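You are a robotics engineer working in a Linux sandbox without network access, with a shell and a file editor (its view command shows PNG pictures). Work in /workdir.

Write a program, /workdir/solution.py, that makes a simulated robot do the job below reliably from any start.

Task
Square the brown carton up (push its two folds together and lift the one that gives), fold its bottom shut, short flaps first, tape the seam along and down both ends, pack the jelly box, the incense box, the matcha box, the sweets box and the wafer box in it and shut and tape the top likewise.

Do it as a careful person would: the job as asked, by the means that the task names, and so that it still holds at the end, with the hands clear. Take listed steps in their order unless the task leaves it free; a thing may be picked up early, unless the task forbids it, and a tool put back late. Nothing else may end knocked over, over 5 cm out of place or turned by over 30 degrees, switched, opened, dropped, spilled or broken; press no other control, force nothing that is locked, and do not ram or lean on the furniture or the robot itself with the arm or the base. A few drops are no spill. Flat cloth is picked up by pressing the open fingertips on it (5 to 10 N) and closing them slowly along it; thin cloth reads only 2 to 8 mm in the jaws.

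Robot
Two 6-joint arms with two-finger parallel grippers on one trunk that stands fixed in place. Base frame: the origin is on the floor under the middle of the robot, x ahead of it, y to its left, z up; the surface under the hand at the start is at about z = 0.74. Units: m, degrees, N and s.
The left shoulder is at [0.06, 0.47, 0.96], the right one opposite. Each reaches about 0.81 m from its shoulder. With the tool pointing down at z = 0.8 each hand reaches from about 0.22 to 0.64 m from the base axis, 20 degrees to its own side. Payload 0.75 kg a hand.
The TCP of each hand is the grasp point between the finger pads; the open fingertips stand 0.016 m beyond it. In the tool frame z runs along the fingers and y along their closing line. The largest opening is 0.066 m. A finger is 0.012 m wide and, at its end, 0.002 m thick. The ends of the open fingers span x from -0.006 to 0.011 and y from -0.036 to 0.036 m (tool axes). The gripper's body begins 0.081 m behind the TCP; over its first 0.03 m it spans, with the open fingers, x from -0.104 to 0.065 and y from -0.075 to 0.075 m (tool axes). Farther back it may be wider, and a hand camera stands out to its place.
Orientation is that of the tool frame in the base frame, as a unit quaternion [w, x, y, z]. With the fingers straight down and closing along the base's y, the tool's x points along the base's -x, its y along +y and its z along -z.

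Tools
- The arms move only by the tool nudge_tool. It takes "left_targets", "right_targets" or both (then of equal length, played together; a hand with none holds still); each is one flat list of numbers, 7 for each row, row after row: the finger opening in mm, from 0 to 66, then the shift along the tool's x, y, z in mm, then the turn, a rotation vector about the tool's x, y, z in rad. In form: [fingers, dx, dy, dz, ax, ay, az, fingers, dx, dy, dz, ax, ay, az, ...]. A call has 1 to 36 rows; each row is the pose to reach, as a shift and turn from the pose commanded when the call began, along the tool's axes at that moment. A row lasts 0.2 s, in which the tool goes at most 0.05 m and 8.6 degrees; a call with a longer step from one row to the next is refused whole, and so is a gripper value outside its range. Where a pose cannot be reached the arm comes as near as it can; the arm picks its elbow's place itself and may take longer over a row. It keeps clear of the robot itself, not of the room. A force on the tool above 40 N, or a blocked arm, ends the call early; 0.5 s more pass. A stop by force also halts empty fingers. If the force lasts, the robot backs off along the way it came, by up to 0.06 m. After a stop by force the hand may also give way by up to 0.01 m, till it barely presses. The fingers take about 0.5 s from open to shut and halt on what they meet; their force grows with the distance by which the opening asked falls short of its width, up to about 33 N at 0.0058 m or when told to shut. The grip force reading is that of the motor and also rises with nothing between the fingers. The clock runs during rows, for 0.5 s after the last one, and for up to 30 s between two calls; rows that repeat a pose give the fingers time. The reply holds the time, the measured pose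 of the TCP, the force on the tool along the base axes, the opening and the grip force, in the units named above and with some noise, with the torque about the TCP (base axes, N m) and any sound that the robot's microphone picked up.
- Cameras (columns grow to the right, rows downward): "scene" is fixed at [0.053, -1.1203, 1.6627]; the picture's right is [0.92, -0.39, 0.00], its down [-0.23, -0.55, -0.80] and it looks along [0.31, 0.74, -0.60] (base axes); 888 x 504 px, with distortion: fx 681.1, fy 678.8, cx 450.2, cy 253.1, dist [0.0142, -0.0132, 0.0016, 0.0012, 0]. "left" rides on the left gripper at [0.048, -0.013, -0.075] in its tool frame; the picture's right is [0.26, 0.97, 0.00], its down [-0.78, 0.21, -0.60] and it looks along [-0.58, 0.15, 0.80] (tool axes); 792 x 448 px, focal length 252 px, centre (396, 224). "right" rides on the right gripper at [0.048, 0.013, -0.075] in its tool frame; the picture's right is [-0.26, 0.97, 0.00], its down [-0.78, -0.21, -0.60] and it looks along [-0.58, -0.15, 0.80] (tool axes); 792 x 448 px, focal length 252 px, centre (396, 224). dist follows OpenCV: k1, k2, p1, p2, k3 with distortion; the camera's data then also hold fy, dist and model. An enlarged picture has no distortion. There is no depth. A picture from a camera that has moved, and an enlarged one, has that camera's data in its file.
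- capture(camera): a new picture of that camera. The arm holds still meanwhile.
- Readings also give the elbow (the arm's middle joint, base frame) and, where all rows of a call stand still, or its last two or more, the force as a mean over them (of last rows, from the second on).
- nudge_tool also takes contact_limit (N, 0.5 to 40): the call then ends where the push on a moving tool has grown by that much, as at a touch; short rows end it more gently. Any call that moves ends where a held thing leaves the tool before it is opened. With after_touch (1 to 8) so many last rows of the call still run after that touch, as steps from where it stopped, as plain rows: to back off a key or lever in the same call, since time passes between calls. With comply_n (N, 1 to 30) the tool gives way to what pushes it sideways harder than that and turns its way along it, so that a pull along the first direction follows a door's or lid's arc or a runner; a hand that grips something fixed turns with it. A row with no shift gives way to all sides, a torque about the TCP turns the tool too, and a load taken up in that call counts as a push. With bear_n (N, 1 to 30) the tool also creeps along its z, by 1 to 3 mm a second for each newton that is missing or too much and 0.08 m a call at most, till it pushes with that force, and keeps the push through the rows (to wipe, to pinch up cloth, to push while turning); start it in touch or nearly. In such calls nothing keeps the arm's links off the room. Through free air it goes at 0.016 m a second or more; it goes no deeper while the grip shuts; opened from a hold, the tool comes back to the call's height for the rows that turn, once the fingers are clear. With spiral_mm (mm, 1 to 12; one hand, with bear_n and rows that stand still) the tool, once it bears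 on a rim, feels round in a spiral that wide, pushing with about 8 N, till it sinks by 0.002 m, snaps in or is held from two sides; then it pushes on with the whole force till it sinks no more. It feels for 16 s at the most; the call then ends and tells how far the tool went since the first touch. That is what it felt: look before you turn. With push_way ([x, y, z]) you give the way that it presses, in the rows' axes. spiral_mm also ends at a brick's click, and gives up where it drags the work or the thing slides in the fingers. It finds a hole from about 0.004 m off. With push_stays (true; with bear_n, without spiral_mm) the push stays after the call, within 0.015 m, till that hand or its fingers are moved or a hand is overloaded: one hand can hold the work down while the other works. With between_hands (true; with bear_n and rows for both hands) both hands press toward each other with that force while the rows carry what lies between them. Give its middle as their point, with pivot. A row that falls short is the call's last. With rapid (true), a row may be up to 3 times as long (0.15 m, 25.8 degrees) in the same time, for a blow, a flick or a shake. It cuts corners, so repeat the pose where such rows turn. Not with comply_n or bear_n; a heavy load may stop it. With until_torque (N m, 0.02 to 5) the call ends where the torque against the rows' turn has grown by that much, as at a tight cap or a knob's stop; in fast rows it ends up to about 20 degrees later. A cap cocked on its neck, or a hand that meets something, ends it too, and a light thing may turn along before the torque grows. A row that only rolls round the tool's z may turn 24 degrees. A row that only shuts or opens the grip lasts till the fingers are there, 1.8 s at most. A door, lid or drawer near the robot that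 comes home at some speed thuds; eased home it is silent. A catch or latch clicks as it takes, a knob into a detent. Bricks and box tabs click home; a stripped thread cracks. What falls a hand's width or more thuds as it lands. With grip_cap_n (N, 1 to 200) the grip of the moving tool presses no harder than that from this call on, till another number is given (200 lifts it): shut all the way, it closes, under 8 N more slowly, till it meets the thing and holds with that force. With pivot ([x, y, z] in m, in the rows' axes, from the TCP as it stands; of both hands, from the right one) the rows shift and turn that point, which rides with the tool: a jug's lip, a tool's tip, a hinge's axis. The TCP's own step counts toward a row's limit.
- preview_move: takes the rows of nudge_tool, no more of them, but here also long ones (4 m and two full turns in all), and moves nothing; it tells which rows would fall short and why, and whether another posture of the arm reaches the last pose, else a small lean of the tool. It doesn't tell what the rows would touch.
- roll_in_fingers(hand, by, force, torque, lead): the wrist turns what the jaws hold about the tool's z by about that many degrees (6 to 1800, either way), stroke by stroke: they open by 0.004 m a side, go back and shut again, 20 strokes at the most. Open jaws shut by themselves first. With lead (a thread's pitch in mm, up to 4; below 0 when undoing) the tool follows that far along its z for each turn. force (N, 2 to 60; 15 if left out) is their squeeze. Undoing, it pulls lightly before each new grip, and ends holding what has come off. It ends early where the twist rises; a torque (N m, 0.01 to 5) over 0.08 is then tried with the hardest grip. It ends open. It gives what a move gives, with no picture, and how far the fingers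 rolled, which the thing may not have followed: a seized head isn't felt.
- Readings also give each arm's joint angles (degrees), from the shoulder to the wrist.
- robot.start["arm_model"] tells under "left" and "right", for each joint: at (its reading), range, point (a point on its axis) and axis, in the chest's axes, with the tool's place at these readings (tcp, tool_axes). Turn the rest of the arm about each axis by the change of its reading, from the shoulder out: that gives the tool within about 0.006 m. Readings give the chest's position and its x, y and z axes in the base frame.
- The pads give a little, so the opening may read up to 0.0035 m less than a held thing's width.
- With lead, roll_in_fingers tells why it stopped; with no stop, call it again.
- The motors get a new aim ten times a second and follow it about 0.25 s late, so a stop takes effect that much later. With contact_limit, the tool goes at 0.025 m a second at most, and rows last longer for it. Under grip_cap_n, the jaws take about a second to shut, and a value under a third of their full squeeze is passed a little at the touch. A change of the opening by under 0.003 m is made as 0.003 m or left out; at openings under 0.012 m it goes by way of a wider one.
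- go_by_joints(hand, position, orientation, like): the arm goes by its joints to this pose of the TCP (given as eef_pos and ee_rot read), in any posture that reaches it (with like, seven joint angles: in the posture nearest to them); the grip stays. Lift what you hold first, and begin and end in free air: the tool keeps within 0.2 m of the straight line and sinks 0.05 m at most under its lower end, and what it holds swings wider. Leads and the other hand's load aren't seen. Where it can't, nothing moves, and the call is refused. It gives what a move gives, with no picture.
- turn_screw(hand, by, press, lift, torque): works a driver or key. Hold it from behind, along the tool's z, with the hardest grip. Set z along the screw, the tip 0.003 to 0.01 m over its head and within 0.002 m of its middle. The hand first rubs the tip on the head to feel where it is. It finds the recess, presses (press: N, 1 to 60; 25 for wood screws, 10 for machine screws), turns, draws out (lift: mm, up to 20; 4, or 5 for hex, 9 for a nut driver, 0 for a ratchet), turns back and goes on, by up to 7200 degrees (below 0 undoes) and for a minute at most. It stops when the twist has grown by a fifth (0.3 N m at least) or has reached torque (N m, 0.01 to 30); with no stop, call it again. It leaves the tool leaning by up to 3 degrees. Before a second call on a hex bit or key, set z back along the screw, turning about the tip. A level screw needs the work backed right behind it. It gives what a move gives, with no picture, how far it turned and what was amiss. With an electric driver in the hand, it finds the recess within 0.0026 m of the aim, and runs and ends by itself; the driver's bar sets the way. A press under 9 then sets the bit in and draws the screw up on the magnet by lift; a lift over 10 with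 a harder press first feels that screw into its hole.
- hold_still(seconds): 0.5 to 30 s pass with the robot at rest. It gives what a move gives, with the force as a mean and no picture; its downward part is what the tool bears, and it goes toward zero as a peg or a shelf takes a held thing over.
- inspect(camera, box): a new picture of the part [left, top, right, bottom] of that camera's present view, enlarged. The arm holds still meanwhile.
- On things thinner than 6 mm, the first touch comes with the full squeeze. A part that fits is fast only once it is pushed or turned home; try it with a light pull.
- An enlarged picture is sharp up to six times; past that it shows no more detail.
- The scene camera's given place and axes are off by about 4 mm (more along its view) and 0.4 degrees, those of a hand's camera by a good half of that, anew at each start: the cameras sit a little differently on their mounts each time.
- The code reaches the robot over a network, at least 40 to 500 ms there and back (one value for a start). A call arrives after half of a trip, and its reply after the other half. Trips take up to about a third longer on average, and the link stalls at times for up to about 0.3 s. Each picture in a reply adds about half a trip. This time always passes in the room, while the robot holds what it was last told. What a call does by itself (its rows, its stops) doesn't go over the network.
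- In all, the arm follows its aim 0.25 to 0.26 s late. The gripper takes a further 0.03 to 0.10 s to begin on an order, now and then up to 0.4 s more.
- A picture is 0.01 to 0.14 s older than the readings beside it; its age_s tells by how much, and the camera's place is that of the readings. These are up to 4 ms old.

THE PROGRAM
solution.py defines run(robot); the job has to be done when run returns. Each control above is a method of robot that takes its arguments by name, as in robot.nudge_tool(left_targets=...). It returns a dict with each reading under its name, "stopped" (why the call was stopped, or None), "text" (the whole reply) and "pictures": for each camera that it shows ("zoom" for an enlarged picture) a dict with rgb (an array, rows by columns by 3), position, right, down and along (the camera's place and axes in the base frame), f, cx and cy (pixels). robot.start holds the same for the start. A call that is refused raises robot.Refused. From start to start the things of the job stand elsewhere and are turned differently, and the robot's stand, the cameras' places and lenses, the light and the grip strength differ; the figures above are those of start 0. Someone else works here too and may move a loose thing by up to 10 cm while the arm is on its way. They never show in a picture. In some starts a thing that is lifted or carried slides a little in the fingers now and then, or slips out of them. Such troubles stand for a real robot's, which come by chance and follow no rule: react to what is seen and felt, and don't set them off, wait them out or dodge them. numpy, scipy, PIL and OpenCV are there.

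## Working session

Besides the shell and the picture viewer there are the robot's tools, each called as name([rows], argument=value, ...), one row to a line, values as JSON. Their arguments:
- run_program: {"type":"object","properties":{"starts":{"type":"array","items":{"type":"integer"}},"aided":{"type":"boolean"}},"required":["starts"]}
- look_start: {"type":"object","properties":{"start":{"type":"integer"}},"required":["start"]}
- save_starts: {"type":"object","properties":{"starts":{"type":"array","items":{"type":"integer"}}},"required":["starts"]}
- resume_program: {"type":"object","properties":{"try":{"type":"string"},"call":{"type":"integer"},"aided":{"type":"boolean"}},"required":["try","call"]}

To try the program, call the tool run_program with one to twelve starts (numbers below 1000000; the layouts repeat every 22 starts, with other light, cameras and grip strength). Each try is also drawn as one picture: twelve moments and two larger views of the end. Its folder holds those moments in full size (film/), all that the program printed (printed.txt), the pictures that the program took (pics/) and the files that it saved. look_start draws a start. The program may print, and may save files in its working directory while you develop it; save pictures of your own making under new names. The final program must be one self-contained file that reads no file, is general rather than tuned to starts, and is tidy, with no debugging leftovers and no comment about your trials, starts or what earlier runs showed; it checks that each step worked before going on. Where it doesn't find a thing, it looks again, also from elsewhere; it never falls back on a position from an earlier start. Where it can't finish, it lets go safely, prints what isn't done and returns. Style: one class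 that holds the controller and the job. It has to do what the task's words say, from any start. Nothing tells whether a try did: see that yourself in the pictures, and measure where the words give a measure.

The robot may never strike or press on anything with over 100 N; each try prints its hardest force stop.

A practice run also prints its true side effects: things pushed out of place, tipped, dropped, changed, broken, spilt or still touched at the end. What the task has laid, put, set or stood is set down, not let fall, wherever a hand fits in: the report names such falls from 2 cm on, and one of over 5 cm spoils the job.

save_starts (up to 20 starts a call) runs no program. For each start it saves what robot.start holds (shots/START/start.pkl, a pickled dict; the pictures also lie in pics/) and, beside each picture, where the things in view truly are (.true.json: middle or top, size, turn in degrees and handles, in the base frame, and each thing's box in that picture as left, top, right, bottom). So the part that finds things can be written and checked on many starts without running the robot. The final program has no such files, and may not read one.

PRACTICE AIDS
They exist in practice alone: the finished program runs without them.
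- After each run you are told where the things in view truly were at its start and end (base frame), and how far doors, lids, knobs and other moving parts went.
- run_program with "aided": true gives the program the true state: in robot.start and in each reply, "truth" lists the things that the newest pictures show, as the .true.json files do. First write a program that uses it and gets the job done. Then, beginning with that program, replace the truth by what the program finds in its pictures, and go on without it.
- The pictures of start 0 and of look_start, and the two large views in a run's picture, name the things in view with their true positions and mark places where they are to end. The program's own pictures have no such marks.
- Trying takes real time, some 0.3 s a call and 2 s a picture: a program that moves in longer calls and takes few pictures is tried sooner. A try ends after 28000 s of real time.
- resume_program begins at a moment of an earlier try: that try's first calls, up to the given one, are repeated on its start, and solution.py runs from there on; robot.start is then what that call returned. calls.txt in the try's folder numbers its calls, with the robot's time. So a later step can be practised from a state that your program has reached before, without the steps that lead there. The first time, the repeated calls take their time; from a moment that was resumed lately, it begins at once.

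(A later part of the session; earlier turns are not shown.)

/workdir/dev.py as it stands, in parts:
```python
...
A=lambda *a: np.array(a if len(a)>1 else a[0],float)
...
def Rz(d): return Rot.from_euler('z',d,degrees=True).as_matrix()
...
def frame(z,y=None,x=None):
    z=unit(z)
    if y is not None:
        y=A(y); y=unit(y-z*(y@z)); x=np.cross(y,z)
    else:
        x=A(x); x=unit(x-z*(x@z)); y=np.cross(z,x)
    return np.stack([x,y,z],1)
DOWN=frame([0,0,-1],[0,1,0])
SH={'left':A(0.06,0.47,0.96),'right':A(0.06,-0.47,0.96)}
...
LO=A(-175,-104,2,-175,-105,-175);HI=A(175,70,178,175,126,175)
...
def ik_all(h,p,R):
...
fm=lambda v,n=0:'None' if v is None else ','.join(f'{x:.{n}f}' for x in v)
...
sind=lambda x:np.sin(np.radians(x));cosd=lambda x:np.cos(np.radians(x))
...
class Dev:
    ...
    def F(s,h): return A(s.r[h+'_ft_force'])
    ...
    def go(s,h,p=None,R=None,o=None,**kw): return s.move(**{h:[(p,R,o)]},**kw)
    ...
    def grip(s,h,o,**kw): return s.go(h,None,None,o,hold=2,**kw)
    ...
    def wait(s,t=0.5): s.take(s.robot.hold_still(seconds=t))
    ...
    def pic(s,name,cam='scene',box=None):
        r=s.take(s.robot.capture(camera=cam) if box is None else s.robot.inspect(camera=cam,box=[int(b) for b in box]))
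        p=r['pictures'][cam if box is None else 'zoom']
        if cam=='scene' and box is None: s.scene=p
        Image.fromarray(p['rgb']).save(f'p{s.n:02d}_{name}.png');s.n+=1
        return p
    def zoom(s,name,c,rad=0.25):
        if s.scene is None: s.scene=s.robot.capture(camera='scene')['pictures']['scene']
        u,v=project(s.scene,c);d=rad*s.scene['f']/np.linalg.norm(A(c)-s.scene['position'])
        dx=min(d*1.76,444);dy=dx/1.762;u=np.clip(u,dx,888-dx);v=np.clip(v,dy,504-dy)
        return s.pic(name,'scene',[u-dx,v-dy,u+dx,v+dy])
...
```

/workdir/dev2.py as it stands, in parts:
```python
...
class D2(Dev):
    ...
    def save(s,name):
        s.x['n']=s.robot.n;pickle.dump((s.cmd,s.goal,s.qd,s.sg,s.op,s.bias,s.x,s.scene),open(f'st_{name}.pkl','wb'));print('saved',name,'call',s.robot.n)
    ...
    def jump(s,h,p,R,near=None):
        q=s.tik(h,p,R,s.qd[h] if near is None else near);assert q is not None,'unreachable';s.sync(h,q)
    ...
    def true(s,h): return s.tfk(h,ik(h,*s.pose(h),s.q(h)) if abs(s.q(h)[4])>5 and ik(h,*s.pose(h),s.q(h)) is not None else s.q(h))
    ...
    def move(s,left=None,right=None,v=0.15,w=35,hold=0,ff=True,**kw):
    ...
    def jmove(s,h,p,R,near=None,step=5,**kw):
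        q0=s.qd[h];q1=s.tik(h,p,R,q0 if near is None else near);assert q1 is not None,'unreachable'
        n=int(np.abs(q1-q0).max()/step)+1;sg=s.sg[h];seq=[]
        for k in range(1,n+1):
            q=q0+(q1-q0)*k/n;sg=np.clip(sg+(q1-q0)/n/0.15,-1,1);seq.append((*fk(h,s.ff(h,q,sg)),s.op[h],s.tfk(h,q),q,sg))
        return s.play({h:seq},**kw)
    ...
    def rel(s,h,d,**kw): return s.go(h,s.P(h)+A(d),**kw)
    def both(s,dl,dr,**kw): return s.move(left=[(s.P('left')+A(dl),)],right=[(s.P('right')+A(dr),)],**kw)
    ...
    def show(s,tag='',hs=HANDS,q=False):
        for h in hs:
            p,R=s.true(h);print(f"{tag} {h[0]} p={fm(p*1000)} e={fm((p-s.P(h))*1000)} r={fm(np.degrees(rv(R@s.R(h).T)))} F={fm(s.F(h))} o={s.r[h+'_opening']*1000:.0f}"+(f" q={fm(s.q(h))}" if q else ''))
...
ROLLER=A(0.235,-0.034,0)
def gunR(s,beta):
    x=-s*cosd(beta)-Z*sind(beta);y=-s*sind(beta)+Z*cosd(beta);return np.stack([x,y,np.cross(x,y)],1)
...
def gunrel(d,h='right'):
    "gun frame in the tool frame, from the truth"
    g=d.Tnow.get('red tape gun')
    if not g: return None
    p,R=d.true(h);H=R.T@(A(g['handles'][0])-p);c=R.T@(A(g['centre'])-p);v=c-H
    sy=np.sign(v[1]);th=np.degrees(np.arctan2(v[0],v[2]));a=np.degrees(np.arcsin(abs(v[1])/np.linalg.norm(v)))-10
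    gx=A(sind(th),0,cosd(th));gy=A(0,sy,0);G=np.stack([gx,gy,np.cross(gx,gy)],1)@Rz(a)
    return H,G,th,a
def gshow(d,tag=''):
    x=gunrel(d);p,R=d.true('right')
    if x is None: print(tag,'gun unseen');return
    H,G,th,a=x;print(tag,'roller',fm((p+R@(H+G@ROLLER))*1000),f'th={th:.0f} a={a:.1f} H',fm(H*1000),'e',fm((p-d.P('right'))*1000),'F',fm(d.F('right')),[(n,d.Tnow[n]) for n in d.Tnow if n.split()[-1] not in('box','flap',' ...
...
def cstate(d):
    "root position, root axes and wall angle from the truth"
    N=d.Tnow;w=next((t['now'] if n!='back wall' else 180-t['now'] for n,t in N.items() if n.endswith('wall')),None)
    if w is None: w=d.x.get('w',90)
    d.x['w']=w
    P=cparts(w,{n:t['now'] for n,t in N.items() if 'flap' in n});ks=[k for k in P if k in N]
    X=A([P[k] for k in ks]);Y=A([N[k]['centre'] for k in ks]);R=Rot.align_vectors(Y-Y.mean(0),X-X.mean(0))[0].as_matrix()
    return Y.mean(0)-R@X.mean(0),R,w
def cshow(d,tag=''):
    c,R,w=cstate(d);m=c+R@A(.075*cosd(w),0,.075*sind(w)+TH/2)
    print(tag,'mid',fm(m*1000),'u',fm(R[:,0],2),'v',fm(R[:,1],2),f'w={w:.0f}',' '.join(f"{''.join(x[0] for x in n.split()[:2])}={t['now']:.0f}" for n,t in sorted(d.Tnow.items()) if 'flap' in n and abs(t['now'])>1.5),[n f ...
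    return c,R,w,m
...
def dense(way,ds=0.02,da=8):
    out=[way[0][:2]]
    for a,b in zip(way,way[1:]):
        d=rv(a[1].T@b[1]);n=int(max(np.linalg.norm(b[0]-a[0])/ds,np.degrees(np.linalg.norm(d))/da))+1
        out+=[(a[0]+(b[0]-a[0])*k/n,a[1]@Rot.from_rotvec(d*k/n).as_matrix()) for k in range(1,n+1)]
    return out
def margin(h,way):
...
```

```bash
cd /workdir && cat > reach.py <<'E'
from dev2 import *
def keep(h,p,R):
    w=p-0.1998*R[:,2];a=max(w[0]-0.22,w[2]-0.885);b=max(np.hypot(*(w-SH[h])[:2])-0.26,w[2]-0.95);return min(a,b,np.hypot(*(w-SH[h])[:2])-0.1)
def score(h,way,ds=0.03,da=10):
    "margin in 'degrees' (1 deg ~ 2 mm of reach)"
    P=dense(way,ds,da);best=(-99,None,None)
    for q0 in ik_all(h,*P[0]):
        q=q0;mg=99;why=''
        for p,R in P:
            S=ik_all(h,p,R)
            if not S: mg=-90;why='far';break
            q1=min(S,key=lambda x:np.abs(x-q).max())
            if np.abs(q1-q).max()>50: mg=-50;why='jump';break
            q=q1;c=dict(lo=(q-LO).min(),hi=(HI-q).min(),far=(0.6058-np.linalg.norm(p-0.1998*R[:,2]-SH[h]))*500,sing=abs(q[4])*1.0-3,keep=keep(h,p,R)*500)
            k=min(c,key=c.get)
            if c[k]<mg: mg=c[k];why=k+(str(np.argmin(q-LO)+1) if k=='lo' else str(np.argmin(HI-q)+1) if k=='hi' else '')
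        if mg>best[0]: best=(mg,q0,why)
    return best
H=A(-.014,0,-.029);th=39;gx=A(sind(th),0,cosd(th));gy=A(0,-1,0);G=np.stack([gx,gy,np.cross(gx,gy)],1)
def T(p,s,beta):
    R=gunR(s,beta)@G.T;return (p-R@(H+G@ROLLER),R)
def tapeway(C,s,b1=85,b2=40,b3=62):
    return [T(C-0.16*s-0.05*Z,s,b1),T(C-0.115*s-0.055*Z,s,b1),T(C-0.12*s+0.012*Z,s,b1-5),T(C-0.04*s+0.012*Z,s,60),T(C+0.125*s+0.012*Z,s,b2),T(C+0.115*s-0.06*Z,s,b2),T(C+0.125*s-0.06*Z,s,b3),T(C+0.17*s-0.03*Z,s,b3)]
if __name__=='__main__':
  for z in(0.9205,0.848):
    print('z',z)
    for az in(90,105,120,135,150,165,180,195):
        s=Rz(az)[:,0];print(az,end=': ')
        for x in(.34,.38,.42,.46):
            print(' '.join(f"{score('right',tapeway(A(x,y,z),s))[0]:3.0f}" for y in(-.05,-.1,-.15,-.2,-.25,-.3)),end=' | ')
        print()
E
python3 reach.py
```

```text
z 0.9205
90: -90 -90 -90 -90 -90 -90 | -90 -90 -90 -90 -90 -90 | -90 -90 -90 -90 -90 -90 | -90 -90 -90 -90 -90 -90 | 
105: -90 -90 -90 -90   1  18 | -90 -90 -90 -90 -50  21 | -90 -90 -90 -90 -50  16 | -90 -90 -90 -50 -50  10 | 
120: -90 -90 -50  10  24  27 | -90 -90 -50  10  28  32 | -90 -50 -50   8  31  36 | -90 -50 -50   5  28  40 | 
135: -50   1  24  33  34  34 | -50   3  26  37  39  40 | -50   3  26  42  44  44 | -50   2  25  43  45  42 | 
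150:  20  41  42  42  41  35 |  23  41  45  43  42  42 |  16  27  35  40  40  39 |   2  11  18  23  26  26 | 
165:  25  36  41  40  33  10 |  10  21  29  36  38  14 | -99   5  13  19  23  20 | -99 -99 -99   1   5   7 | 
180:   3  15  25  26   1 -24 | -99 -99   8  16   1 -24 | -99 -99 -99 -99   1 -24 | -99 -99 -99 -99 -99 -99 | 
195: -99 -99   6 -15 -50 -50 | -99 -99 -99 -99 -50 -50 | -99 -99 -99 -99 -99 -99 | -99 -99 -99 -99 -99 -99 | 
z 0.848
90: -90 -90 -90 -90 -90   7 | -90 -90 -90 -90 -90   1 | -90 -90 -90 -90 -90 -90 | -90 -90 -90 -90 -90 -90 | 
105: -90 -90 -90 -90  13  24 | -90 -90 -90 -90  10  26 | -90 -90 -90 -90   5  26 | -90 -90 -90 -90 -50  23 | 
120: -90 -90 -50  23  27  31 | -90 -90 -50  22  27  30 | -90 -50 -50  21  28  31 | -90 -50 -50  17  30  32 | 
135: -50  13  27  29  33  35 | -50  15  29  31  34  32 | -50  15  32  33  32  31 | -50  14  34  35  32  29 | 
150:  32  33  33  32  31  31 |  33  35  32  30  28  28 |  33  35  31  29  26  25 |  17  26  31  27  24  22 | 
165:  32  29  27  26  27  10 |  25  27  25  24  24  14 |   9  19  23  21  20  20 | -99   2  10  16  15 -50 | 
180:  17  21  21  22   1 -24 |   2  13  16  18   1 -50 | -99 -99 -50 -50 -50 -50 | -99 -99 -99 -99 -50 -50 | 
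195: -99 -50 -50 -50 -50 -50 | -99 -99 -50 -50 -50 -50 | -99 -99 -99 -99 -37 -25 | -99 -99 -99 -99 -99 -99 | 
```

```bash
cd /workdir
cat > solution.py <<'E'
import sys;sys.path.insert(0,'/workdir')
from dev2 import *
def run(robot):
    d=D2(robot,state='043:rest');d.wait()
    c,R,w,m=cshow(d);u,v,n=R.T;yaw=np.degrees(np.arctan2(u[1],u[0]))
    d.both(-0.13*u+0.01*Z,0.17*u+0.01*Z)
    def S(s,m,yaw,press):
        u=Rz(yaw)[:,0];G=frame(-Z*cosd(50)-s*u*sind(50),x=s*u);return m+s*u*(0.1135-press+0.003)-G[:,2]*0.016+0.0*Z,G,66
    m1=A(0.38,-0.15,m[2]);y1=-38;K=np.linspace(0,1,8)
    way={h:[S(s,m,yaw,-0.03)]+[S(s,m+(m1-m)*k,yaw+(y1-yaw)*k,0.008) for k in K]+[S(s,m1,y1,-0.03)] for h,s in(('left',-1),('right',1))}
    for h in way:
        mg,q=margin(h,way[h]);print(mg,q);d.op[h]=66;d.jmove(h,way[h][0][0]+0.05*Z,way[h][0][1],near=q)
    d.move(left=way['left'][:2],right=way['right'][:2],v=0.04);d.move(left=way['left'][2:],right=way['right'][2:],v=0.06,w=15)
    c,R,w,m=cshow(d);u,v,n=R.T;top=m+0.054*Z;d.both(0.14*Z,0.14*Z+0.02*u);d.save('turned')
    G=frame(-Z*cosd(35)+u*sind(35),x=-u);tp=lambda z:top-0.05*u+z*Z-G[:,2]*0.014
    d.go('left',tp(0.06),G);d.go('left',tp(-0.012),v=0.05);cshow(d)
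    d.jmove('right',A(0.42,-0.5,0.98),DOWN,near=A(0,0,90,0,80,0))
    H,Gg=A(0.3962,-0.5576,0.769),Rz(5);Rr=Gg@frame([cosd(44),0,-sind(44)],[0,-1,0]);p=H+Gg@A(0.035,0,-0.004)
    d.jump('right',p+0.13*Z,Rr);d.move(right=[(p+0.04*Z,),(p,)],hold=1,v=0.1,grip_cap_n=200);d.grip('right',0);d.wait(1)
    d.rel('right',0.08*Z,v=0.06);d.rel('right',0.14*Z);d.pic('up','right');d.wait(1);gshow(d,'up')
    H,G,th,a=gunrel(d);G=G@Rz(-a);s=-u
    def T(p,beta):
        R=gunR(s,beta)@G.T;return (p-R@(H+G@ROLLER),R)
    p0=top+u*(0.1135+0.012)-0.06*Z
    way=[T(p0+0.05*u,85),T(p0,85),T(p0+0.075*Z,80),T(p0+0.075*Z-0.25*u,40)];mg,q=margin('right',way);print(mg,q)
    d.jmove('right',*T(p0+0.05*u+0.08*Z,75),near=q,step=4);d.move(right=[T(p0+0.02*u,85)]);d.pic('near');d.wait();gshow(d,'near');cshow(d);d.save('near')
E
```

```text
(no output)
```

resume_program(try="043_start8", call=105, aided=true)

```text
start 8: the program crashed; ended at 243 s after 5 calls; force stops 0; side effects: gift carton right is still touched; gift carton left is still touched; picture: runs/047_start8/film.png
truly, at the start (base frame, m): brown carton middle [0.426, -0.128, 0.742], turned -98.0 degrees; jelly box middle [0.347, 0.07, 0.756], turned -83.0 degrees; brown carton inside top [0.382, -0.122, 0.818], turned -98.0 degrees; incense box middle [0.429, 0.1, 0.754], turned -92.0 degrees; matcha box middle [0.618, 0.038, 0.759], turned 87.0 degrees; sweets box middle [0.495, 0.241, 0.756], turned -131.0 degrees; wafer box middle [0.618, 0.15, 0.758], turned 24.0 degrees; brown carton left bottom flap middle [0.347, -0.081, 0.748], turned to 0.0 degrees (shut 90.0, open 0.0); brown carton front bottom flap middle [0.338, -0.116, 0.742], turned to 0.0 degrees (shut 90.0, open 0.0); brown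 carton left wall middle [0.431, -0.094, 0.748], turned to 2.0 degrees (shut 90.0, open 0.0); brown carton back bottom flap middle [0.316, -0.264, 0.751], turned to 0.0 degrees (shut 90.0, open 0.0); brown carton back wall middle [0.404, -0.277, 0.751], turned to 178.0 degrees (shut 90.0, open 0.0); brown carton right bottom flap middle [0.315, -0.299, 0.744], turned to -0.0 degrees (shut 90.0, open 0.0); brown carton left top flap middle [0.515, -0.106, 0.748], turned to 0.0 degrees (shut 90.0, open 0.0); brown carton front top flap middle [0.514, -0.141, 0.742], turned to 0.0 degrees (shut 90.0, open 0.0); brown carton right wall middle [0.399, -0.312, 0.744], turned to 2.0 degrees (shut 90.0, open 0.0)
truly, at the end (base frame, m): brown carton middle [0.274, -0.027, 0.866], turned -96.0 degrees; jelly box middle [0.332, 0.251, 0.756], turned -90.0 degrees; brown carton inside top [0.351, -0.035, 0.911], turned -96.0 degrees; matcha box middle [0.625, 0.04, 0.759], turned 88.0 degrees; sweets box middle [0.495, 0.241, 0.756], turned -131.0 degrees; wafer box middle [0.618, 0.15, 0.758], turned 24.0 degrees; brown carton right wall middle [0.34, -0.146, 0.866], turned to 89.9 degrees (shut 90.0, open 0.0); brown carton left wall middle [0.362, 0.076, 0.866], turned to 89.9 degrees (shut 90.0, open 0.0); brown carton left bottom flap middle [0.358, 0.038, 0.915], turned to 87.1 degrees (shut 90.0, open 0.0); brown carton right bottom flap middle [0.344, -0.108, 0.915], turned to 87.1 degrees (shut 90.0, open 0.0); brown carton right top flap middle [0.34, -0.146, 0.782], turned to -0.0 degrees (shut 90.0, open 0.0); brown carton left top flap middle [0.362, 0.076, 0.782], turned to 0.1 degrees (shut 90.0, open 0.0); brown carton back wall middle [0.427, -0.042, 0.866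], turned to 90.1 degrees (shut 90.0, open 0.0); brown carton back bottom flap middle [0.397, -0.039, 0.941], turned to 52.0 degrees (shut 90.0, open 0.0); brown carton front bottom flap middle [0.304, -0.03, 0.94], turned to 52.3 degrees (shut 90.0, open 0.0); brown carton back top flap middle [0.426, -0.042, 0.778], turned to 1.5 degrees (shut 90.0, open 0.0)
truly, parts that move: brown carton left bottom flap turns from 90 (shut) to 0 (open) degrees: 0 at the start, 0 to 87.7 on the way, 87.1 at the end; brown carton front bottom flap turns from 90 (shut) to 0 (open) degrees: 0 at the start, 0 to 52.8 on the way, 52.3 at the end; brown carton left wall turns from 90 (shut) to 0 (open) degrees: 2 at the start, 2 to 90.7 on the way, 89.9 at the end; brown carton back bottom flap turns from 90 (shut) to 0 (open) degrees: 0 at the start, 0 to 52 on the way, 52 at the end; brown carton back wall turns from 90 (shut) to 0 (open) degrees: 178 at the start, 89.3 to 178 on the way, 90.1 at the end; brown carton right bottom flap turns from 90 (shut) to 0 (open) degrees: -0 at the start, -0 to 87.7 on the way, 87.1 at the end; brown carton left top flap turns from 90 (shut) to 0 (open) degrees: 0 at the start, 0 to 0.1 on the way, 0.1 at the end; brown carton front top flap turns from 90 (shut) to 0 (open) degrees: 0 at the start, 0 to 0.1 on the way, 0 at the end
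 mid 350,-34,867 u -0.09,-1.00,0.00 v 0.00,-0.00,-1.00 w=91 bb=52 bt=2 fb=53 lb=88 rb=88 
-50 [  31.1589   20.9314  114.4906   72.791    46.2156 -118.9288]
11.743720013349787 [  25.715     9.8899  133.2667   83.9884   41.2856 -128.8804]
Traceback (most recent call last):
  File "solution.py", line 13, in run
    d.move(left=way['left'][:2],right=way['right'][:2],v=0.04);d.move(left=way['left'][2:],right=way['right'][2:],v=0.06,w=15)
                                                               ~~~~~~^^^^^^^^^^^^^^^^^^^^^^^^^^^^^^^^^^^^^^^^^^^^^^^^^^^^^^^^^
  File "/workdir/dev2.py", line 58, in move
    assert q1 is not None and np.abs(q1-q).max()<75,f'unreachable {h} {g[0]} {q} {q1} {ik_all(h,*g)}'
           ^^^^^^^^^^^^^^^^^^^^^^^^^^^^^^^^^^^^^^^^
AssertionError: unreachable left [ 0.3082 -0.0015  0.8768] [  60.6713   21.5072  113.7232  162.8887    6.3705 -165.1051] [ 62.8533  22.3201 112.3112  28.1202  -3.5434 -27.0343] [array([  63.1952,   21.8222,  112.9065, -151.2431,    5.3354,  153.5013]), array([ 63.1952,  21.8222, 112.9065,  28.7569,  -5.3354, -26.4987])]
```

```bash
cd /workdir && ./vw 2 700
```

```text
/workdir/runs/047_start8 1
```

View /workdir/v/a.png

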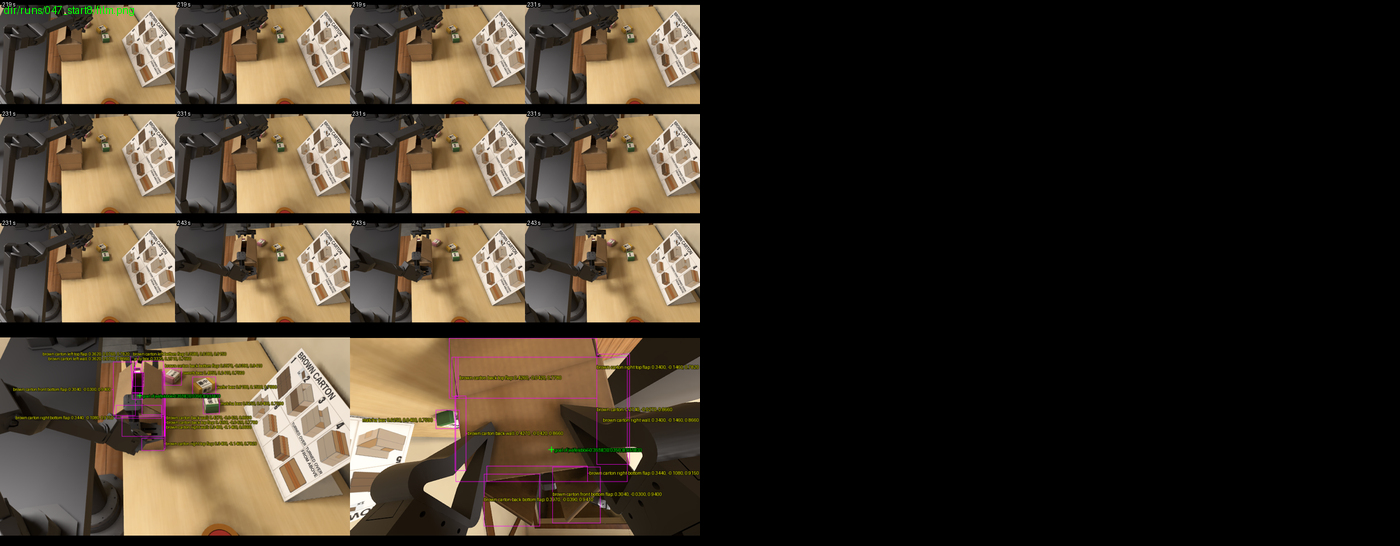

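```bash
cd /workdir && sed -i 's/G=frame(-Z\*cosd(50)-s\*u\*sind(50),x=s\*u)/t=50 if s>0 else 70;G=frame(-Z*cosd(t)-s*u*sind(t),x=s*u)/; s/d.go(.left.,tp(0.06),G);/d.jmove("left",tp(0.07),G,near=margin("left",[(tp(0.06),G),(tp(0),G)])[1]);/' solution.py
```

```text
(no output)
```

resume_program(try="043_start8", call=105, aided=true)

```text
start 8: the program crashed; ended at 250 s after 6 calls; force stops 0; side effects: none; picture: runs/048_start8/film.png
truly, at the start (base frame, m): brown carton middle [0.426, -0.128, 0.742], turned -98.0 degrees; jelly box middle [0.347, 0.07, 0.756], turned -83.0 degrees; brown carton inside top [0.382, -0.122, 0.818], turned -98.0 degrees; incense box middle [0.429, 0.1, 0.754], turned -92.0 degrees; matcha box middle [0.618, 0.038, 0.759], turned 87.0 degrees; sweets box middle [0.495, 0.241, 0.756], turned -131.0 degrees; wafer box middle [0.618, 0.15, 0.758], turned 24.0 degrees; brown carton left bottom flap middle [0.347, -0.081, 0.748], turned to 0.0 degrees (shut 90.0, open 0.0); brown carton front bottom flap middle [0.338, -0.116, 0.742], turned to 0.0 degrees (shut 90.0, open 0.0); brown carton left wall middle [0.431, -0.094, 0.748], turned to 2.0 degrees (shut 90.0, open 0.0); brown carton back bottom flap middle [0.316, -0.264, 0.751], turned to 0.0 degrees (shut 90.0, open 0.0); brown carton back wall middle [0.404, -0.277, 0.751], turned to 178.0 degrees (shut 90.0, open 0.0); brown carton right bottom flap middle [0.315, -0.299, 0.744], turned to -0.0 degrees (shut 90.0, open 0.0); brown carton left top flap middle [0.515, -0.106, 0.748], turned to 0.0 degrees (shut 90.0, open 0.0); brown carton front top flap middle [0.514, -0.141, 0.742], turned to 0.0 degrees (shut 90.0, open 0.0); brown carton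 right wall middle [0.399, -0.312, 0.744], turned to 2.0 degrees (shut 90.0, open 0.0)
truly, at the end (base frame, m): brown carton middle [0.354, -0.179, 0.866], turned -41.0 degrees; jelly box middle [0.332, 0.251, 0.756], turned -90.0 degrees; incense box middle [0.412, 0.27, 0.754], turned -90.0 degrees; matcha box middle [0.625, 0.04, 0.759], turned 88.0 degrees; sweets box middle [0.495, 0.241, 0.756], turned -131.0 degrees; wafer box middle [0.618, 0.15, 0.758], turned 24.0 degrees; brown carton right wall middle [0.489, -0.195, 0.866], turned to 89.9 degrees (shut 90.0, open 0.0); brown carton left wall middle [0.32, -0.047, 0.866], turned to 89.9 degrees (shut 90.0, open 0.0); brown carton right bottom flap middle [0.46, -0.17, 0.915], turned to 87.1 degrees (shut 90.0, open 0.0); brown carton left top flap middle [0.32, -0.047, 0.782], turned to 0.1 degrees (shut 90.0, open 0.0); brown carton left bottom flap middle [0.349, -0.072, 0.915], turned to 87.2 degrees (shut 90.0, open 0.0); brown carton right top flap middle [0.488, -0.195, 0.782], turned to -0.0 degrees (shut 90.0, open 0.0); brown carton front bottom flap middle [0.374, -0.156, 0.94], turned to 52.4 degrees (shut 90.0, open 0.0); brown carton front top flap middle [0.354, -0.179, 0.778], turned to 0.1 degrees (shut 90.0, open 0.0); brown carton back bottom flap middle [0.435, -0.086, 0.941], turned to 51.9 degrees (shut 90.0, open 0.0); brown carton back wall middle [0.455, -0.063, 0.866], turned to 90.1 degrees (shut 90.0, open 0.0)
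truly, parts that move: brown carton left bottom flap turns from 90 (shut) to 0 (open) degrees: 0 at the start, 0 to 87.7 on the way, 87.2 at the end; brown carton front bottom flap turns from 90 (shut) to 0 (open) degrees: 0 at the start, 0 to 52.8 on the way, 52.4 at the end; brown carton left wall turns from 90 (shut) to 0 (open) degrees: 2 at the start, 2 to 90.7 on the way, 89.9 at the end; brown carton back bottom flap turns from 90 (shut) to 0 (open) degrees: 0 at the start, 0 to 52 on the way, 51.9 at the end; brown carton back wall turns from 90 (shut) to 0 (open) degrees: 178 at the start, 89.3 to 178 on the way, 90.1 at the end; brown carton right bottom flap turns from 90 (shut) to 0 (open) degrees: -0 at the start, -0 to 87.7 on the way, 87.1 at the end; brown carton left top flap turns from 90 (shut) to 0 (open) degrees: 0 at the start, 0 to 0.1 on the way, 0.1 at the end; brown carton front top flap turns from 90 (shut) to 0 (open) degrees: 0 at the start, 0 to 0.1 on the way, 0.1 at the end
 mid 350,-34,867 u -0.09,-1.00,0.00 v 0.00,-0.00,-1.00 w=91 bb=52 bt=2 fb=53 lb=88 rb=88 
32.1861223874267 [ 25.7621  29.0176 118.5166 -83.9765 -62.3222  34.6173]
11.743720013349787 [  25.715     9.8899  133.2667   83.9884   41.2856 -128.8804]
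 mid 404,-121,866 u 0.75,-0.66,-0.00 v -0.00,0.00,-1.00 w=90 bb=52 fb=52 lb=87 rb=87 
Traceback (most recent call last):
  File "solution.py", line 14, in run
    c,R,w,m=cshow(d);u,v,n=R.T;top=m+0.054*Z;d.both(0.14*Z,0.14*Z+0.02*u);d.save('turned')
                                             ~~~~~~^^^^^^^^^^^^^^^^^^^^^^
  File "/workdir/dev2.py", line 89, in both
    def both(s,dl,dr,**kw): return s.move(left=[(s.P('left')+A(dl),)],right=[(s.P('right')+A(dr),)],**kw)
                                   ~~~~~~^^^^^^^^^^^^^^^^^^^^^^^^^^^^^^^^^^^^^^^^^^^^^^^^^^^^^^^^^^^^^^^^
  File "/workdir/dev2.py", line 58, in move
    assert q1 is not None and np.abs(q1-q).max()<75,f'unreachable {h} {g[0]} {q} {q1} {ik_all(h,*g)}'
           ^^^^^^^^^^^^^^^^^^^^^^^^^^^^^^^^^^^^^^^^
AssertionError: unreachable right [ 0.5171 -0.2583  0.9888] [  10.1961   57.3868   29.27     47.2247  121.9579 -115.5618] None []
```

```bash
cd /workdir && ./vw 1 800
```

```text
/workdir/runs/048_start8 1
```

View /workdir/v/a.png

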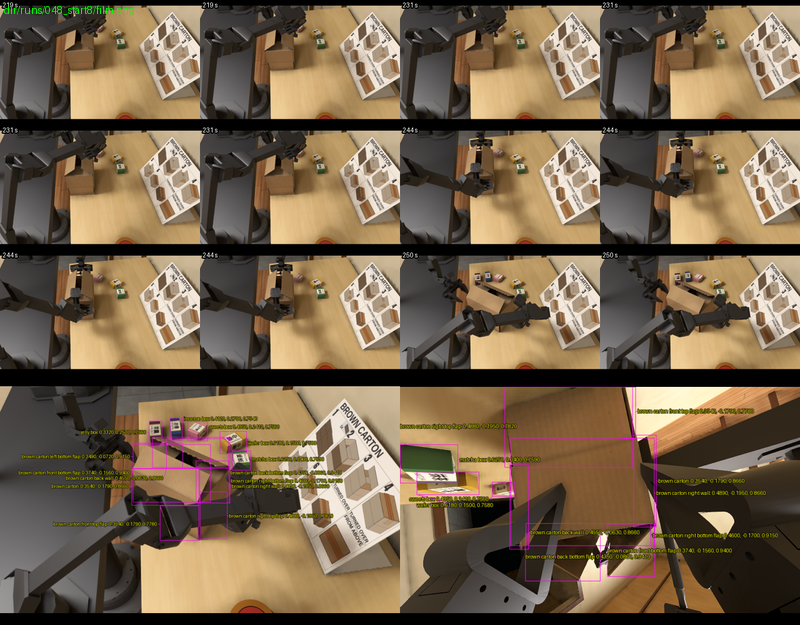

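```bash
cd /workdir && sed -i 's/d.both(0.14\*Z,0.14\*Z+0.02\*u)/d.both(0.14*Z,0.04*Z+A(-0.02,-0.1,0))/' solution.py
```

```text
(no output)
```

resume_program(try="043_start8", call=105, aided=true)

```text
start 8: the program ran to its end; ended at 290 s after 22 calls; force stops 0; side effects: gift carton back bottom is still touched; gift carton front bottom is still touched; gift gun is still touched; gift gun does not stay where it was left; picture: runs/049_start8/film.png
truly, at the start (base frame, m): brown carton middle [0.426, -0.128, 0.742], turned -98.0 degrees; jelly box middle [0.347, 0.07, 0.756], turned -83.0 degrees; brown carton inside top [0.382, -0.122, 0.818], turned -98.0 degrees; incense box middle [0.429, 0.1, 0.754], turned -92.0 degrees; matcha box middle [0.618, 0.038, 0.759], turned 87.0 degrees; sweets box middle [0.495, 0.241, 0.756], turned -131.0 degrees; wafer box middle [0.618, 0.15, 0.758], turned 24.0 degrees; brown carton left bottom flap middle [0.347, -0.081, 0.748], turned to 0.0 degrees (shut 90.0, open 0.0); brown carton front bottom flap middle [0.338, -0.116, 0.742], turned to 0.0 degrees (shut 90.0, open 0.0); brown carton left wall middle [0.431, -0.094, 0.748], turned to 2.0 degrees (shut 90.0, open 0.0); brown carton back bottom flap middle [0.316, -0.264, 0.751], turned to 0.0 degrees (shut 90.0, open 0.0); brown carton back wall middle [0.404, -0.277, 0.751], turned to 178.0 degrees (shut 90.0, open 0.0); brown carton right bottom flap middle [0.315, -0.299, 0.744], turned to -0.0 degrees (shut 90.0, open 0.0); brown carton left top flap middle [0.515, -0.106, 0.748], turned to 0.0 degrees (shut 90.0, open 0.0); brown carton front top flap middle [0.514, -0.141, 0.742], turned to 0.0 degrees (shut 90.0,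 open 0.0); brown carton right wall middle [0.399, -0.312, 0.744], turned to 2.0 degrees (shut 90.0, open 0.0)
truly, at the end (base frame, m): brown carton middle [0.354, -0.178, 0.866], turned -41.0 degrees; jelly box middle [0.332, 0.251, 0.756], turned -90.0 degrees; brown carton inside top [0.405, -0.121, 0.911], turned -41.0 degrees; incense box middle [0.412, 0.27, 0.754], turned -90.0 degrees; matcha box middle [0.625, 0.04, 0.759], turned 88.0 degrees; sweets box middle [0.495, 0.241, 0.756], turned -131.0 degrees; wafer box middle [0.618, 0.15, 0.758], turned 24.0 degrees; brown carton left bottom flap middle [0.35, -0.072, 0.913], turned to 89.7 degrees (shut 90.0, open 0.0); brown carton front bottom flap middle [0.379, -0.15, 0.917], turned to 89.5 degrees (shut 90.0, open 0.0); brown carton back bottom flap middle [0.431, -0.092, 0.917], turned to 90.0 degrees (shut 90.0, open 0.0); red tape gun middle [0.542, -0.247, 0.998], turned -46.0 degrees; brown carton left wall middle [0.321, -0.047, 0.866], turned to 89.8 degrees (shut 90.0, open 0.0); brown carton back wall middle [0.456, -0.063, 0.866], turned to 90.2 degrees (shut 90.0, open 0.0); brown carton right bottom flap middle [0.461, -0.169, 0.913], turned to 89.7 degrees (shut 90.0, open 0.0); brown carton left top flap middle [0.321, -0.047, 0.782], turned to 0.1 degrees (shut 90.0, open 0.0); brown carton right wall middle [0.489, -0.194, 0.866], turned to 89.8 degrees (shut 90.0, open 0.0)
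truly, parts that move: brown carton left bottom flap turns from 90 (shut) to 0 (open) degrees: 0 at the start, 0 to 89.7 on the way, 89.7 at the end; brown carton front bottom flap turns from 90 (shut) to 0 (open) degrees: 0 at the start, 0 to 89.5 on the way, 89.5 at the end; brown carton left wall turns from 90 (shut) to 0 (open) degrees: 2 at the start, 2 to 90.7 on the way, 89.8 at the end; brown carton back bottom flap turns from 90 (shut) to 0 (open) degrees: 0 at the start, 0 to 90 on the way, 90 at the end; brown carton back wall turns from 90 (shut) to 0 (open) degrees: 178 at the start, 89.3 to 178 on the way, 90.2 at the end; brown carton right bottom flap turns from 90 (shut) to 0 (open) degrees: -0 at the start, -0 to 89.7 on the way, 89.7 at the end; brown carton left top flap turns from 90 (shut) to 0 (open) degrees: 0 at the start, 0 to 0.1 on the way, 0.1 at the end; brown carton front top flap turns from 90 (shut) to 0 (open) degrees: 0 at the start, 0 to 0.5 on the way, 0.5 at the end
 mid 350,-34,867 u -0.09,-1.00,0.00 v 0.00,-0.00,-1.00 w=91 bb=52 bt=2 fb=53 lb=88 rb=88 
32.1861223874267 [ 25.7621  29.0176 118.5166 -83.9765 -62.3222  34.6173]
11.743720013349787 [  25.715     9.8899  133.2667   83.9884   41.2856 -128.8804]
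 mid 405,-120,866 u 0.75,-0.66,-0.00 v -0.00,0.00,-1.00 w=90 bb=52 fb=52 lb=87 rb=87 
saved turned call 112
 mid 405,-120,867 u 0.75,-0.66,-0.00 v 0.00,0.00,-1.00 w=90 bb=86 fb=85 lb=89 rb=89 
up roller 632,-571,962 th=39 a=0.2 H -18,1,-30 e -2,-0,-7 F 3,-1,-12 []
38.531603440949254 [ 19.3325  13.0607  80.8639  18.8838  50.7722 -38.6203]
near roller 513,-223,853 th=39 a=0.4 H -12,-1,-30 e -0,0,-4 F 1,1,2 []
 mid 405,-121,866 u 0.75,-0.66,-0.00 v -0.00,0.00,-1.00 w=90 bb=90 fb=90 lb=90 rb=90 
saved near call 127
```

```bash
cd /workdir && ./vw 1 700
```

```text
/workdir/runs/049_start8 2
```

View /workdir/v/a.png

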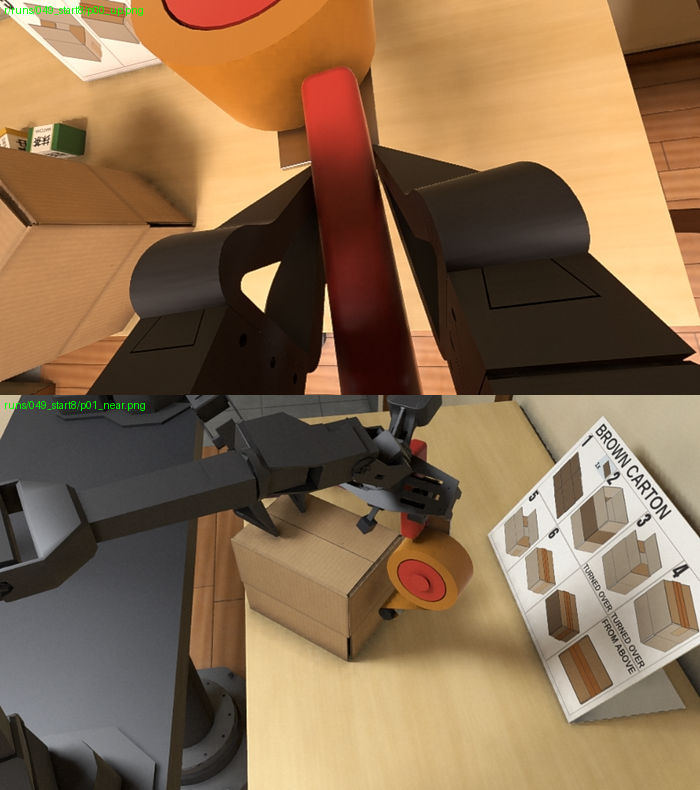

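```bash
cd /workdir
cat > solution.py <<'E'
import sys;sys.path.insert(0,'/workdir')
from dev2 import *
def run(robot):
    d=D2(robot,state='049:near');d.wait()
    c,R,w,m=cshow(d);u,v,n=R.T;top=m+0.054*Z
    H,G,th,a=gunrel(d);G=G@Rz(-a);s=-u
    def T(du,dz,beta):
        R=gunR(s,beta)@G.T;return (top+u*du/1000+Z*(dz+5)/1000-R@(H+G@ROLLER),R)
    def sh(t):
        p,R=d.true('right');x=gunrel(d);c,Q,w=cstate(d);tp=c+Q@A(0,0,.07675)+0.054*Z
        r=Q.T@(p+R@(x[0]+x[1]@ROLLER)-tp) if x else np.zeros(3)
        print(t,fm(A(r[0],r[2],-r[1])*1000),f'a={x[3]:.1f}' if x else '','F',fm(d.F('right')),'C',fm((tp-top)*1000))
    def go(*L):
        for P in L: d.move(right=[T(*P)],v=0.03,w=12);sh(P)
    go((125,-55,85),(95,-55,85));d.zoom('press',top+0.11*u,0.1);go((95,-45,85),(97,-30,85),(100,-10,85),(108,6,85),(90,4,80),(30,4,72))
    d.zoom('first',top+0.06*u,0.12);d.save('first')
    az=A(0,1,0);GL=frame(-Z*cosd(40)-az*sind(40),x=az);pl=top+0.056*n-0.04*u-GL[:,2]*0.014
    d.rel('left',0.04*Z);cshow(d,'free');d.move(left=[(pl+0.03*Z,GL,0),(pl-0.012*Z,)],v=0.08);cshow(d);d.show('',['left'])
    go((-40,4,58),(-105,4,42));d.save('end');go((-116,0,40),(-105,-20,40),(-98,-35,40),(-98,-60,40));d.zoom('wall2',top-0.06*u,0.15);d.pic('wall2','right');d.save('wall2');cshow(d)
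E
```

```text
(no output)
```

resume_program(try="049_start8", call=127, aided=true)

```text
start 8: the program ran to its end; ended at 328 s after 21 calls; force stops 0; side effects: gift carton back bottom is still touched; gift gun is still touched; picture: runs/050_start8/film.png
truly, at the start (base frame, m): brown carton middle [0.426, -0.128, 0.742], turned -98.0 degrees; jelly box middle [0.347, 0.07, 0.756], turned -83.0 degrees; brown carton inside top [0.382, -0.122, 0.818], turned -98.0 degrees; incense box middle [0.429, 0.1, 0.754], turned -92.0 degrees; matcha box middle [0.618, 0.038, 0.759], turned 87.0 degrees; sweets box middle [0.495, 0.241, 0.756], turned -131.0 degrees; wafer box middle [0.618, 0.15, 0.758], turned 24.0 degrees; brown carton left bottom flap middle [0.347, -0.081, 0.748], turned to 0.0 degrees (shut 90.0, open 0.0); brown carton front bottom flap middle [0.338, -0.116, 0.742], turned to 0.0 degrees (shut 90.0, open 0.0); brown carton left wall middle [0.431, -0.094, 0.748], turned to 2.0 degrees (shut 90.0, open 0.0); brown carton back bottom flap middle [0.316, -0.264, 0.751], turned to 0.0 degrees (shut 90.0, open 0.0); brown carton back wall middle [0.404, -0.277, 0.751], turned to 178.0 degrees (shut 90.0, open 0.0); brown carton right bottom flap middle [0.315, -0.299, 0.744], turned to -0.0 degrees (shut 90.0, open 0.0); brown carton left top flap middle [0.515, -0.106, 0.748], turned to 0.0 degrees (shut 90.0, open 0.0); brown carton front top flap middle [0.514, -0.141, 0.742], turned to 0.0 degrees (shut 90.0, open 0.0); brown carton right wall middle [0.399, -0.312, 0.744], turned to 2.0 degrees (shut 90.0, open 0.0)
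truly, at the end (base frame, m): brown carton middle [0.386, -0.19, 0.866], turned -32.0 degrees; jelly box middle [0.332, 0.251, 0.756], turned -90.0 degrees; brown carton inside top [0.427, -0.126, 0.911], turned -32.0 degrees; incense box middle [0.412, 0.27, 0.754], turned -90.0 degrees; matcha box middle [0.625, 0.04, 0.759], turned 88.0 degrees; sweets box middle [0.495, 0.241, 0.756], turned -131.0 degrees; wafer box middle [0.618, 0.15, 0.758], turned 24.0 degrees; brown carton back bottom flap middle [0.448, -0.093, 0.917], turned to 90.3 degrees (shut 90.0, open 0.0); brown carton left bottom flap middle [0.365, -0.086, 0.913], turned to 90.0 degrees (shut 90.0, open 0.0); brown carton back wall middle [0.469, -0.061, 0.866], turned to 90.2 degrees (shut 90.0, open 0.0); red tape gun middle [0.258, 0.007, 1.04], turned -41.0 degrees; brown carton left wall middle [0.333, -0.066, 0.866], turned to 89.8 degrees (shut 90.0, open 0.0); brown carton front bottom flap middle [0.407, -0.158, 0.917], turned to 90.2 degrees (shut 90.0, open 0.0); brown carton right bottom flap middle [0.49, -0.165, 0.913], turned to 90.0 degrees (shut 90.0, open 0.0); brown carton left top flap middle [0.333, -0.066, 0.781], turned to 0.1 degrees (shut 90.0, open 0.0); brown carton right wall middle [0.522, -0.185, 0.866], turned to 89.8 degrees (shut 90.0, open 0.0)
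truly, parts that move: brown carton left bottom flap turns from 90 (shut) to 0 (open) degrees: 0 at the start, 0 to 90 on the way, 90 at the end; brown carton front bottom flap turns from 90 (shut) to 0 (open) degrees: 0 at the start, 0 to 90.2 on the way, 90.2 at the end; brown carton left wall turns from 90 (shut) to 0 (open) degrees: 2 at the start, 2 to 90.7 on the way, 89.8 at the end; brown carton back bottom flap turns from 90 (shut) to 0 (open) degrees: 0 at the start, 0 to 90.3 on the way, 90.3 at the end; brown carton back wall turns from 90 (shut) to 0 (open) degrees: 178 at the start, 89.3 to 178 on the way, 90.2 at the end; brown carton right bottom flap turns from 90 (shut) to 0 (open) degrees: -0 at the start, -0 to 90 on the way, 90 at the end; brown carton left top flap turns from 90 (shut) to 0 (open) degrees: 0 at the start, 0 to 0.1 on the way, 0.1 at the end; brown carton front top flap turns from 90 (shut) to 0 (open) degrees: 0 at the start, 0 to 0.5 on the way, 0.3 at the end
 mid 405,-121,866 u 0.75,-0.66,-0.00 v -0.00,0.00,-1.00 w=90 bb=90 fb=90 lb=90 rb=90 
(125, -55, 85) 127,-5,-63 a=0.9 F 2,-1,-12 C -0,0,0
(95, -55, 85) 127,-6,-60 a=3.4 F 20,3,1 C -0,0,0
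   ! heard: rip
(95, -45, 85) 126,-8,-53 a=3.9 F 3,-3,-13 C -0,0,0
   ! heard: rip
(97, -30, 85) 127,-7,-37 a=4.2 F 0,-4,-12 C -0,0,0
(100, -10, 85) 127,-5,-14 a=4.2 F -11,-7,-12 C -0,0,0
(108, 6, 85) 119,-3,5 a=2.5 F -14,-7,-12 C -0,0,0
   ! heard: rip
(90, 4, 80) 118,-3,5 a=2.8 F 18,5,6 C -0,0,0
   ! heard: rip, rip
(30, 4, 72) 41,-1,11 a=2.7 F 6,7,4 C -0,0,0
saved first call 138
free mid 405,-120,866 u 0.75,-0.66,-0.00 v -0.00,-0.00,-1.00 w=90 bb=90 fb=90 lb=90 rb=90 
   ! heard: rip
 mid 405,-123,866 u 0.75,-0.66,-0.00 v -0.00,0.00,-1.00 w=90 bb=90 fb=90 lb=90 rb=90 
 l p=413,-46,938 e=1,-3,19 r=-2,-1,0 F=5,-5,17 o=0
   ! heard: rip, rip
(-40, 4, 58) -32,1,11 a=2.0 F -3,-15,-7 C -0,-3,0
   ! heard: rip, rip
(-105, 4, 42) -102,1,10 a=1.4 F 1,-18,-7 C -0,-3,0
saved end call 142
(-116, 0, 40) -114,2,7 a=1.2 F -1,-18,-7 C -0,-3,0
   ! heard: rip
(-105, -20, 40) -116,3,5 a=1.0 F -7,25,14 C 0,-3,0
(-98, -35, 40) -115,2,5 a=1.9 F -12,23,22 C 4,-2,0
(-98, -60, 40) -120,7,4 a=7.8 F -14,18,26 C 22,-5,-0
saved wall2 call 148
 mid 427,-126,866 u 0.85,-0.53,0.00 v 0.00,-0.00,-1.00 w=90 bb=90 bt=-2 fb=90 lb=90 rb=90
```

```bash
cd /workdir && ./vw 2 700; head -12 runs/050*/printed.txt | cut -c1-200
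```

```text
/workdir/runs/050_start8 4
 mid 405,-121,866 u 0.75,-0.66,-0.00 v -0.00,0.00,-1.00 w=90 bb=90 fb=90 lb=90 rb=90 
(125, -55, 85) 127,-5,-63 a=0.9 F 2,-1,-12 C -0,0,0
(95, -55, 85) 127,-6,-60 a=3.4 F 20,3,1 C -0,0,0
   ! heard: rip
(95, -45, 85) 126,-8,-53 a=3.9 F 3,-3,-13 C -0,0,0
   ! heard: rip
(97, -30, 85) 127,-7,-37 a=4.2 F 0,-4,-12 C -0,0,0
(100, -10, 85) 127,-5,-14 a=4.2 F -11,-7,-12 C -0,0,0
(108, 6, 85) 119,-3,5 a=2.5 F -14,-7,-12 C -0,0,0
   ! heard: rip
(90, 4, 80) 118,-3,5 a=2.8 F 18,5,6 C -0,0,0
   ! heard: rip, rip
```

View /workdir/v/a.png

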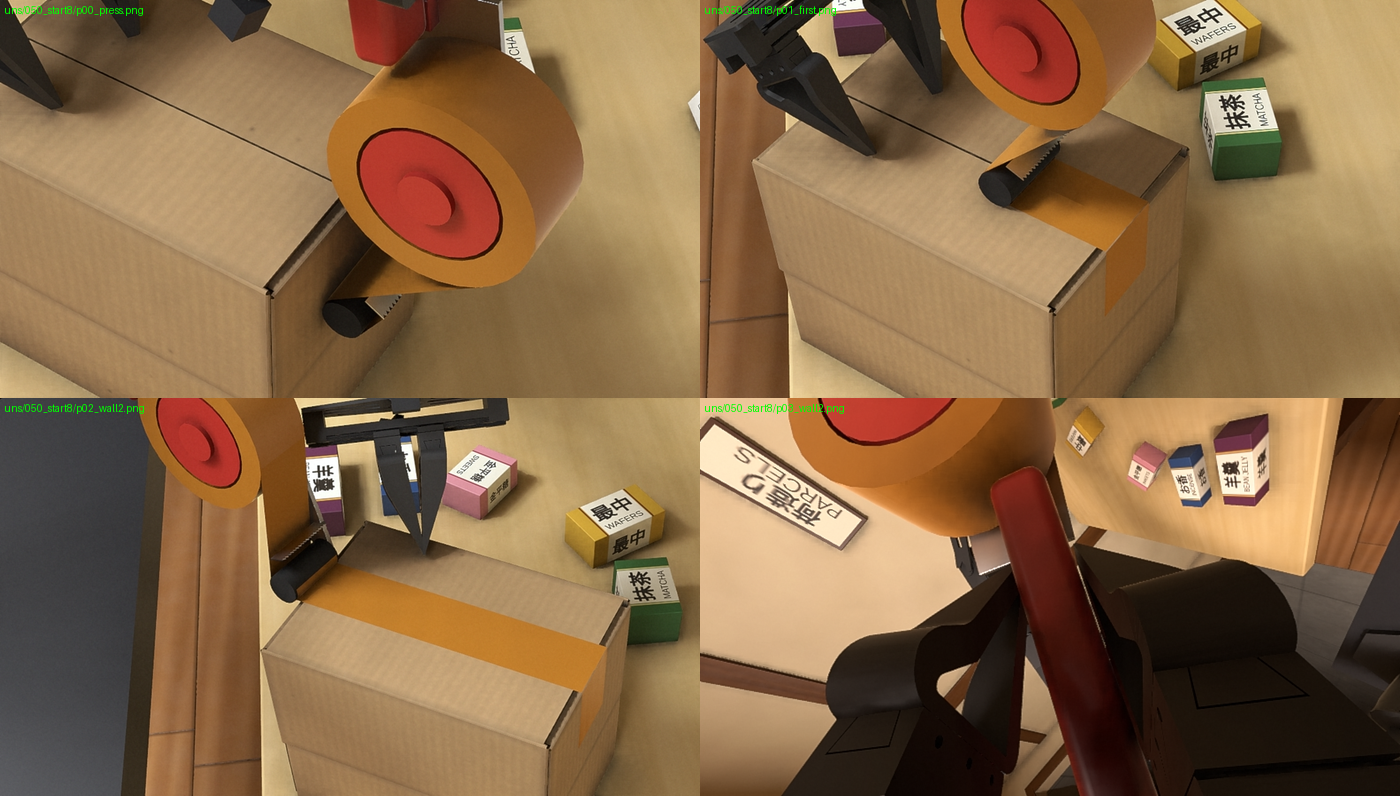

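```bash
cd /workdir
python3 - <<'E'
s=open('/workdir/solution.py').read()
i=s.index("    go((125,-55,85)")
s=s[:i].replace("049:near","050:end")+'''    go((-134,4,40),(-134,-15,40),(-105,-22,40),(-100,-40,40),(-100,-62,40));d.pic('wall2','left');d.save('wall2');cshow(d)
    go((-100,-62,48),(-100,-62,56),(-100,-62,64));d.zoom('cut',top-0.09*u,0.12);d.pic('cut','left')
    go((-150,-55,64),(-175,-30,64));d.zoom('off',top-0.09*u,0.12);d.pic('off','left');cshow(d)
'''
open('/workdir/solution.py','w').write(s)
E
```

```text
(no output)
```

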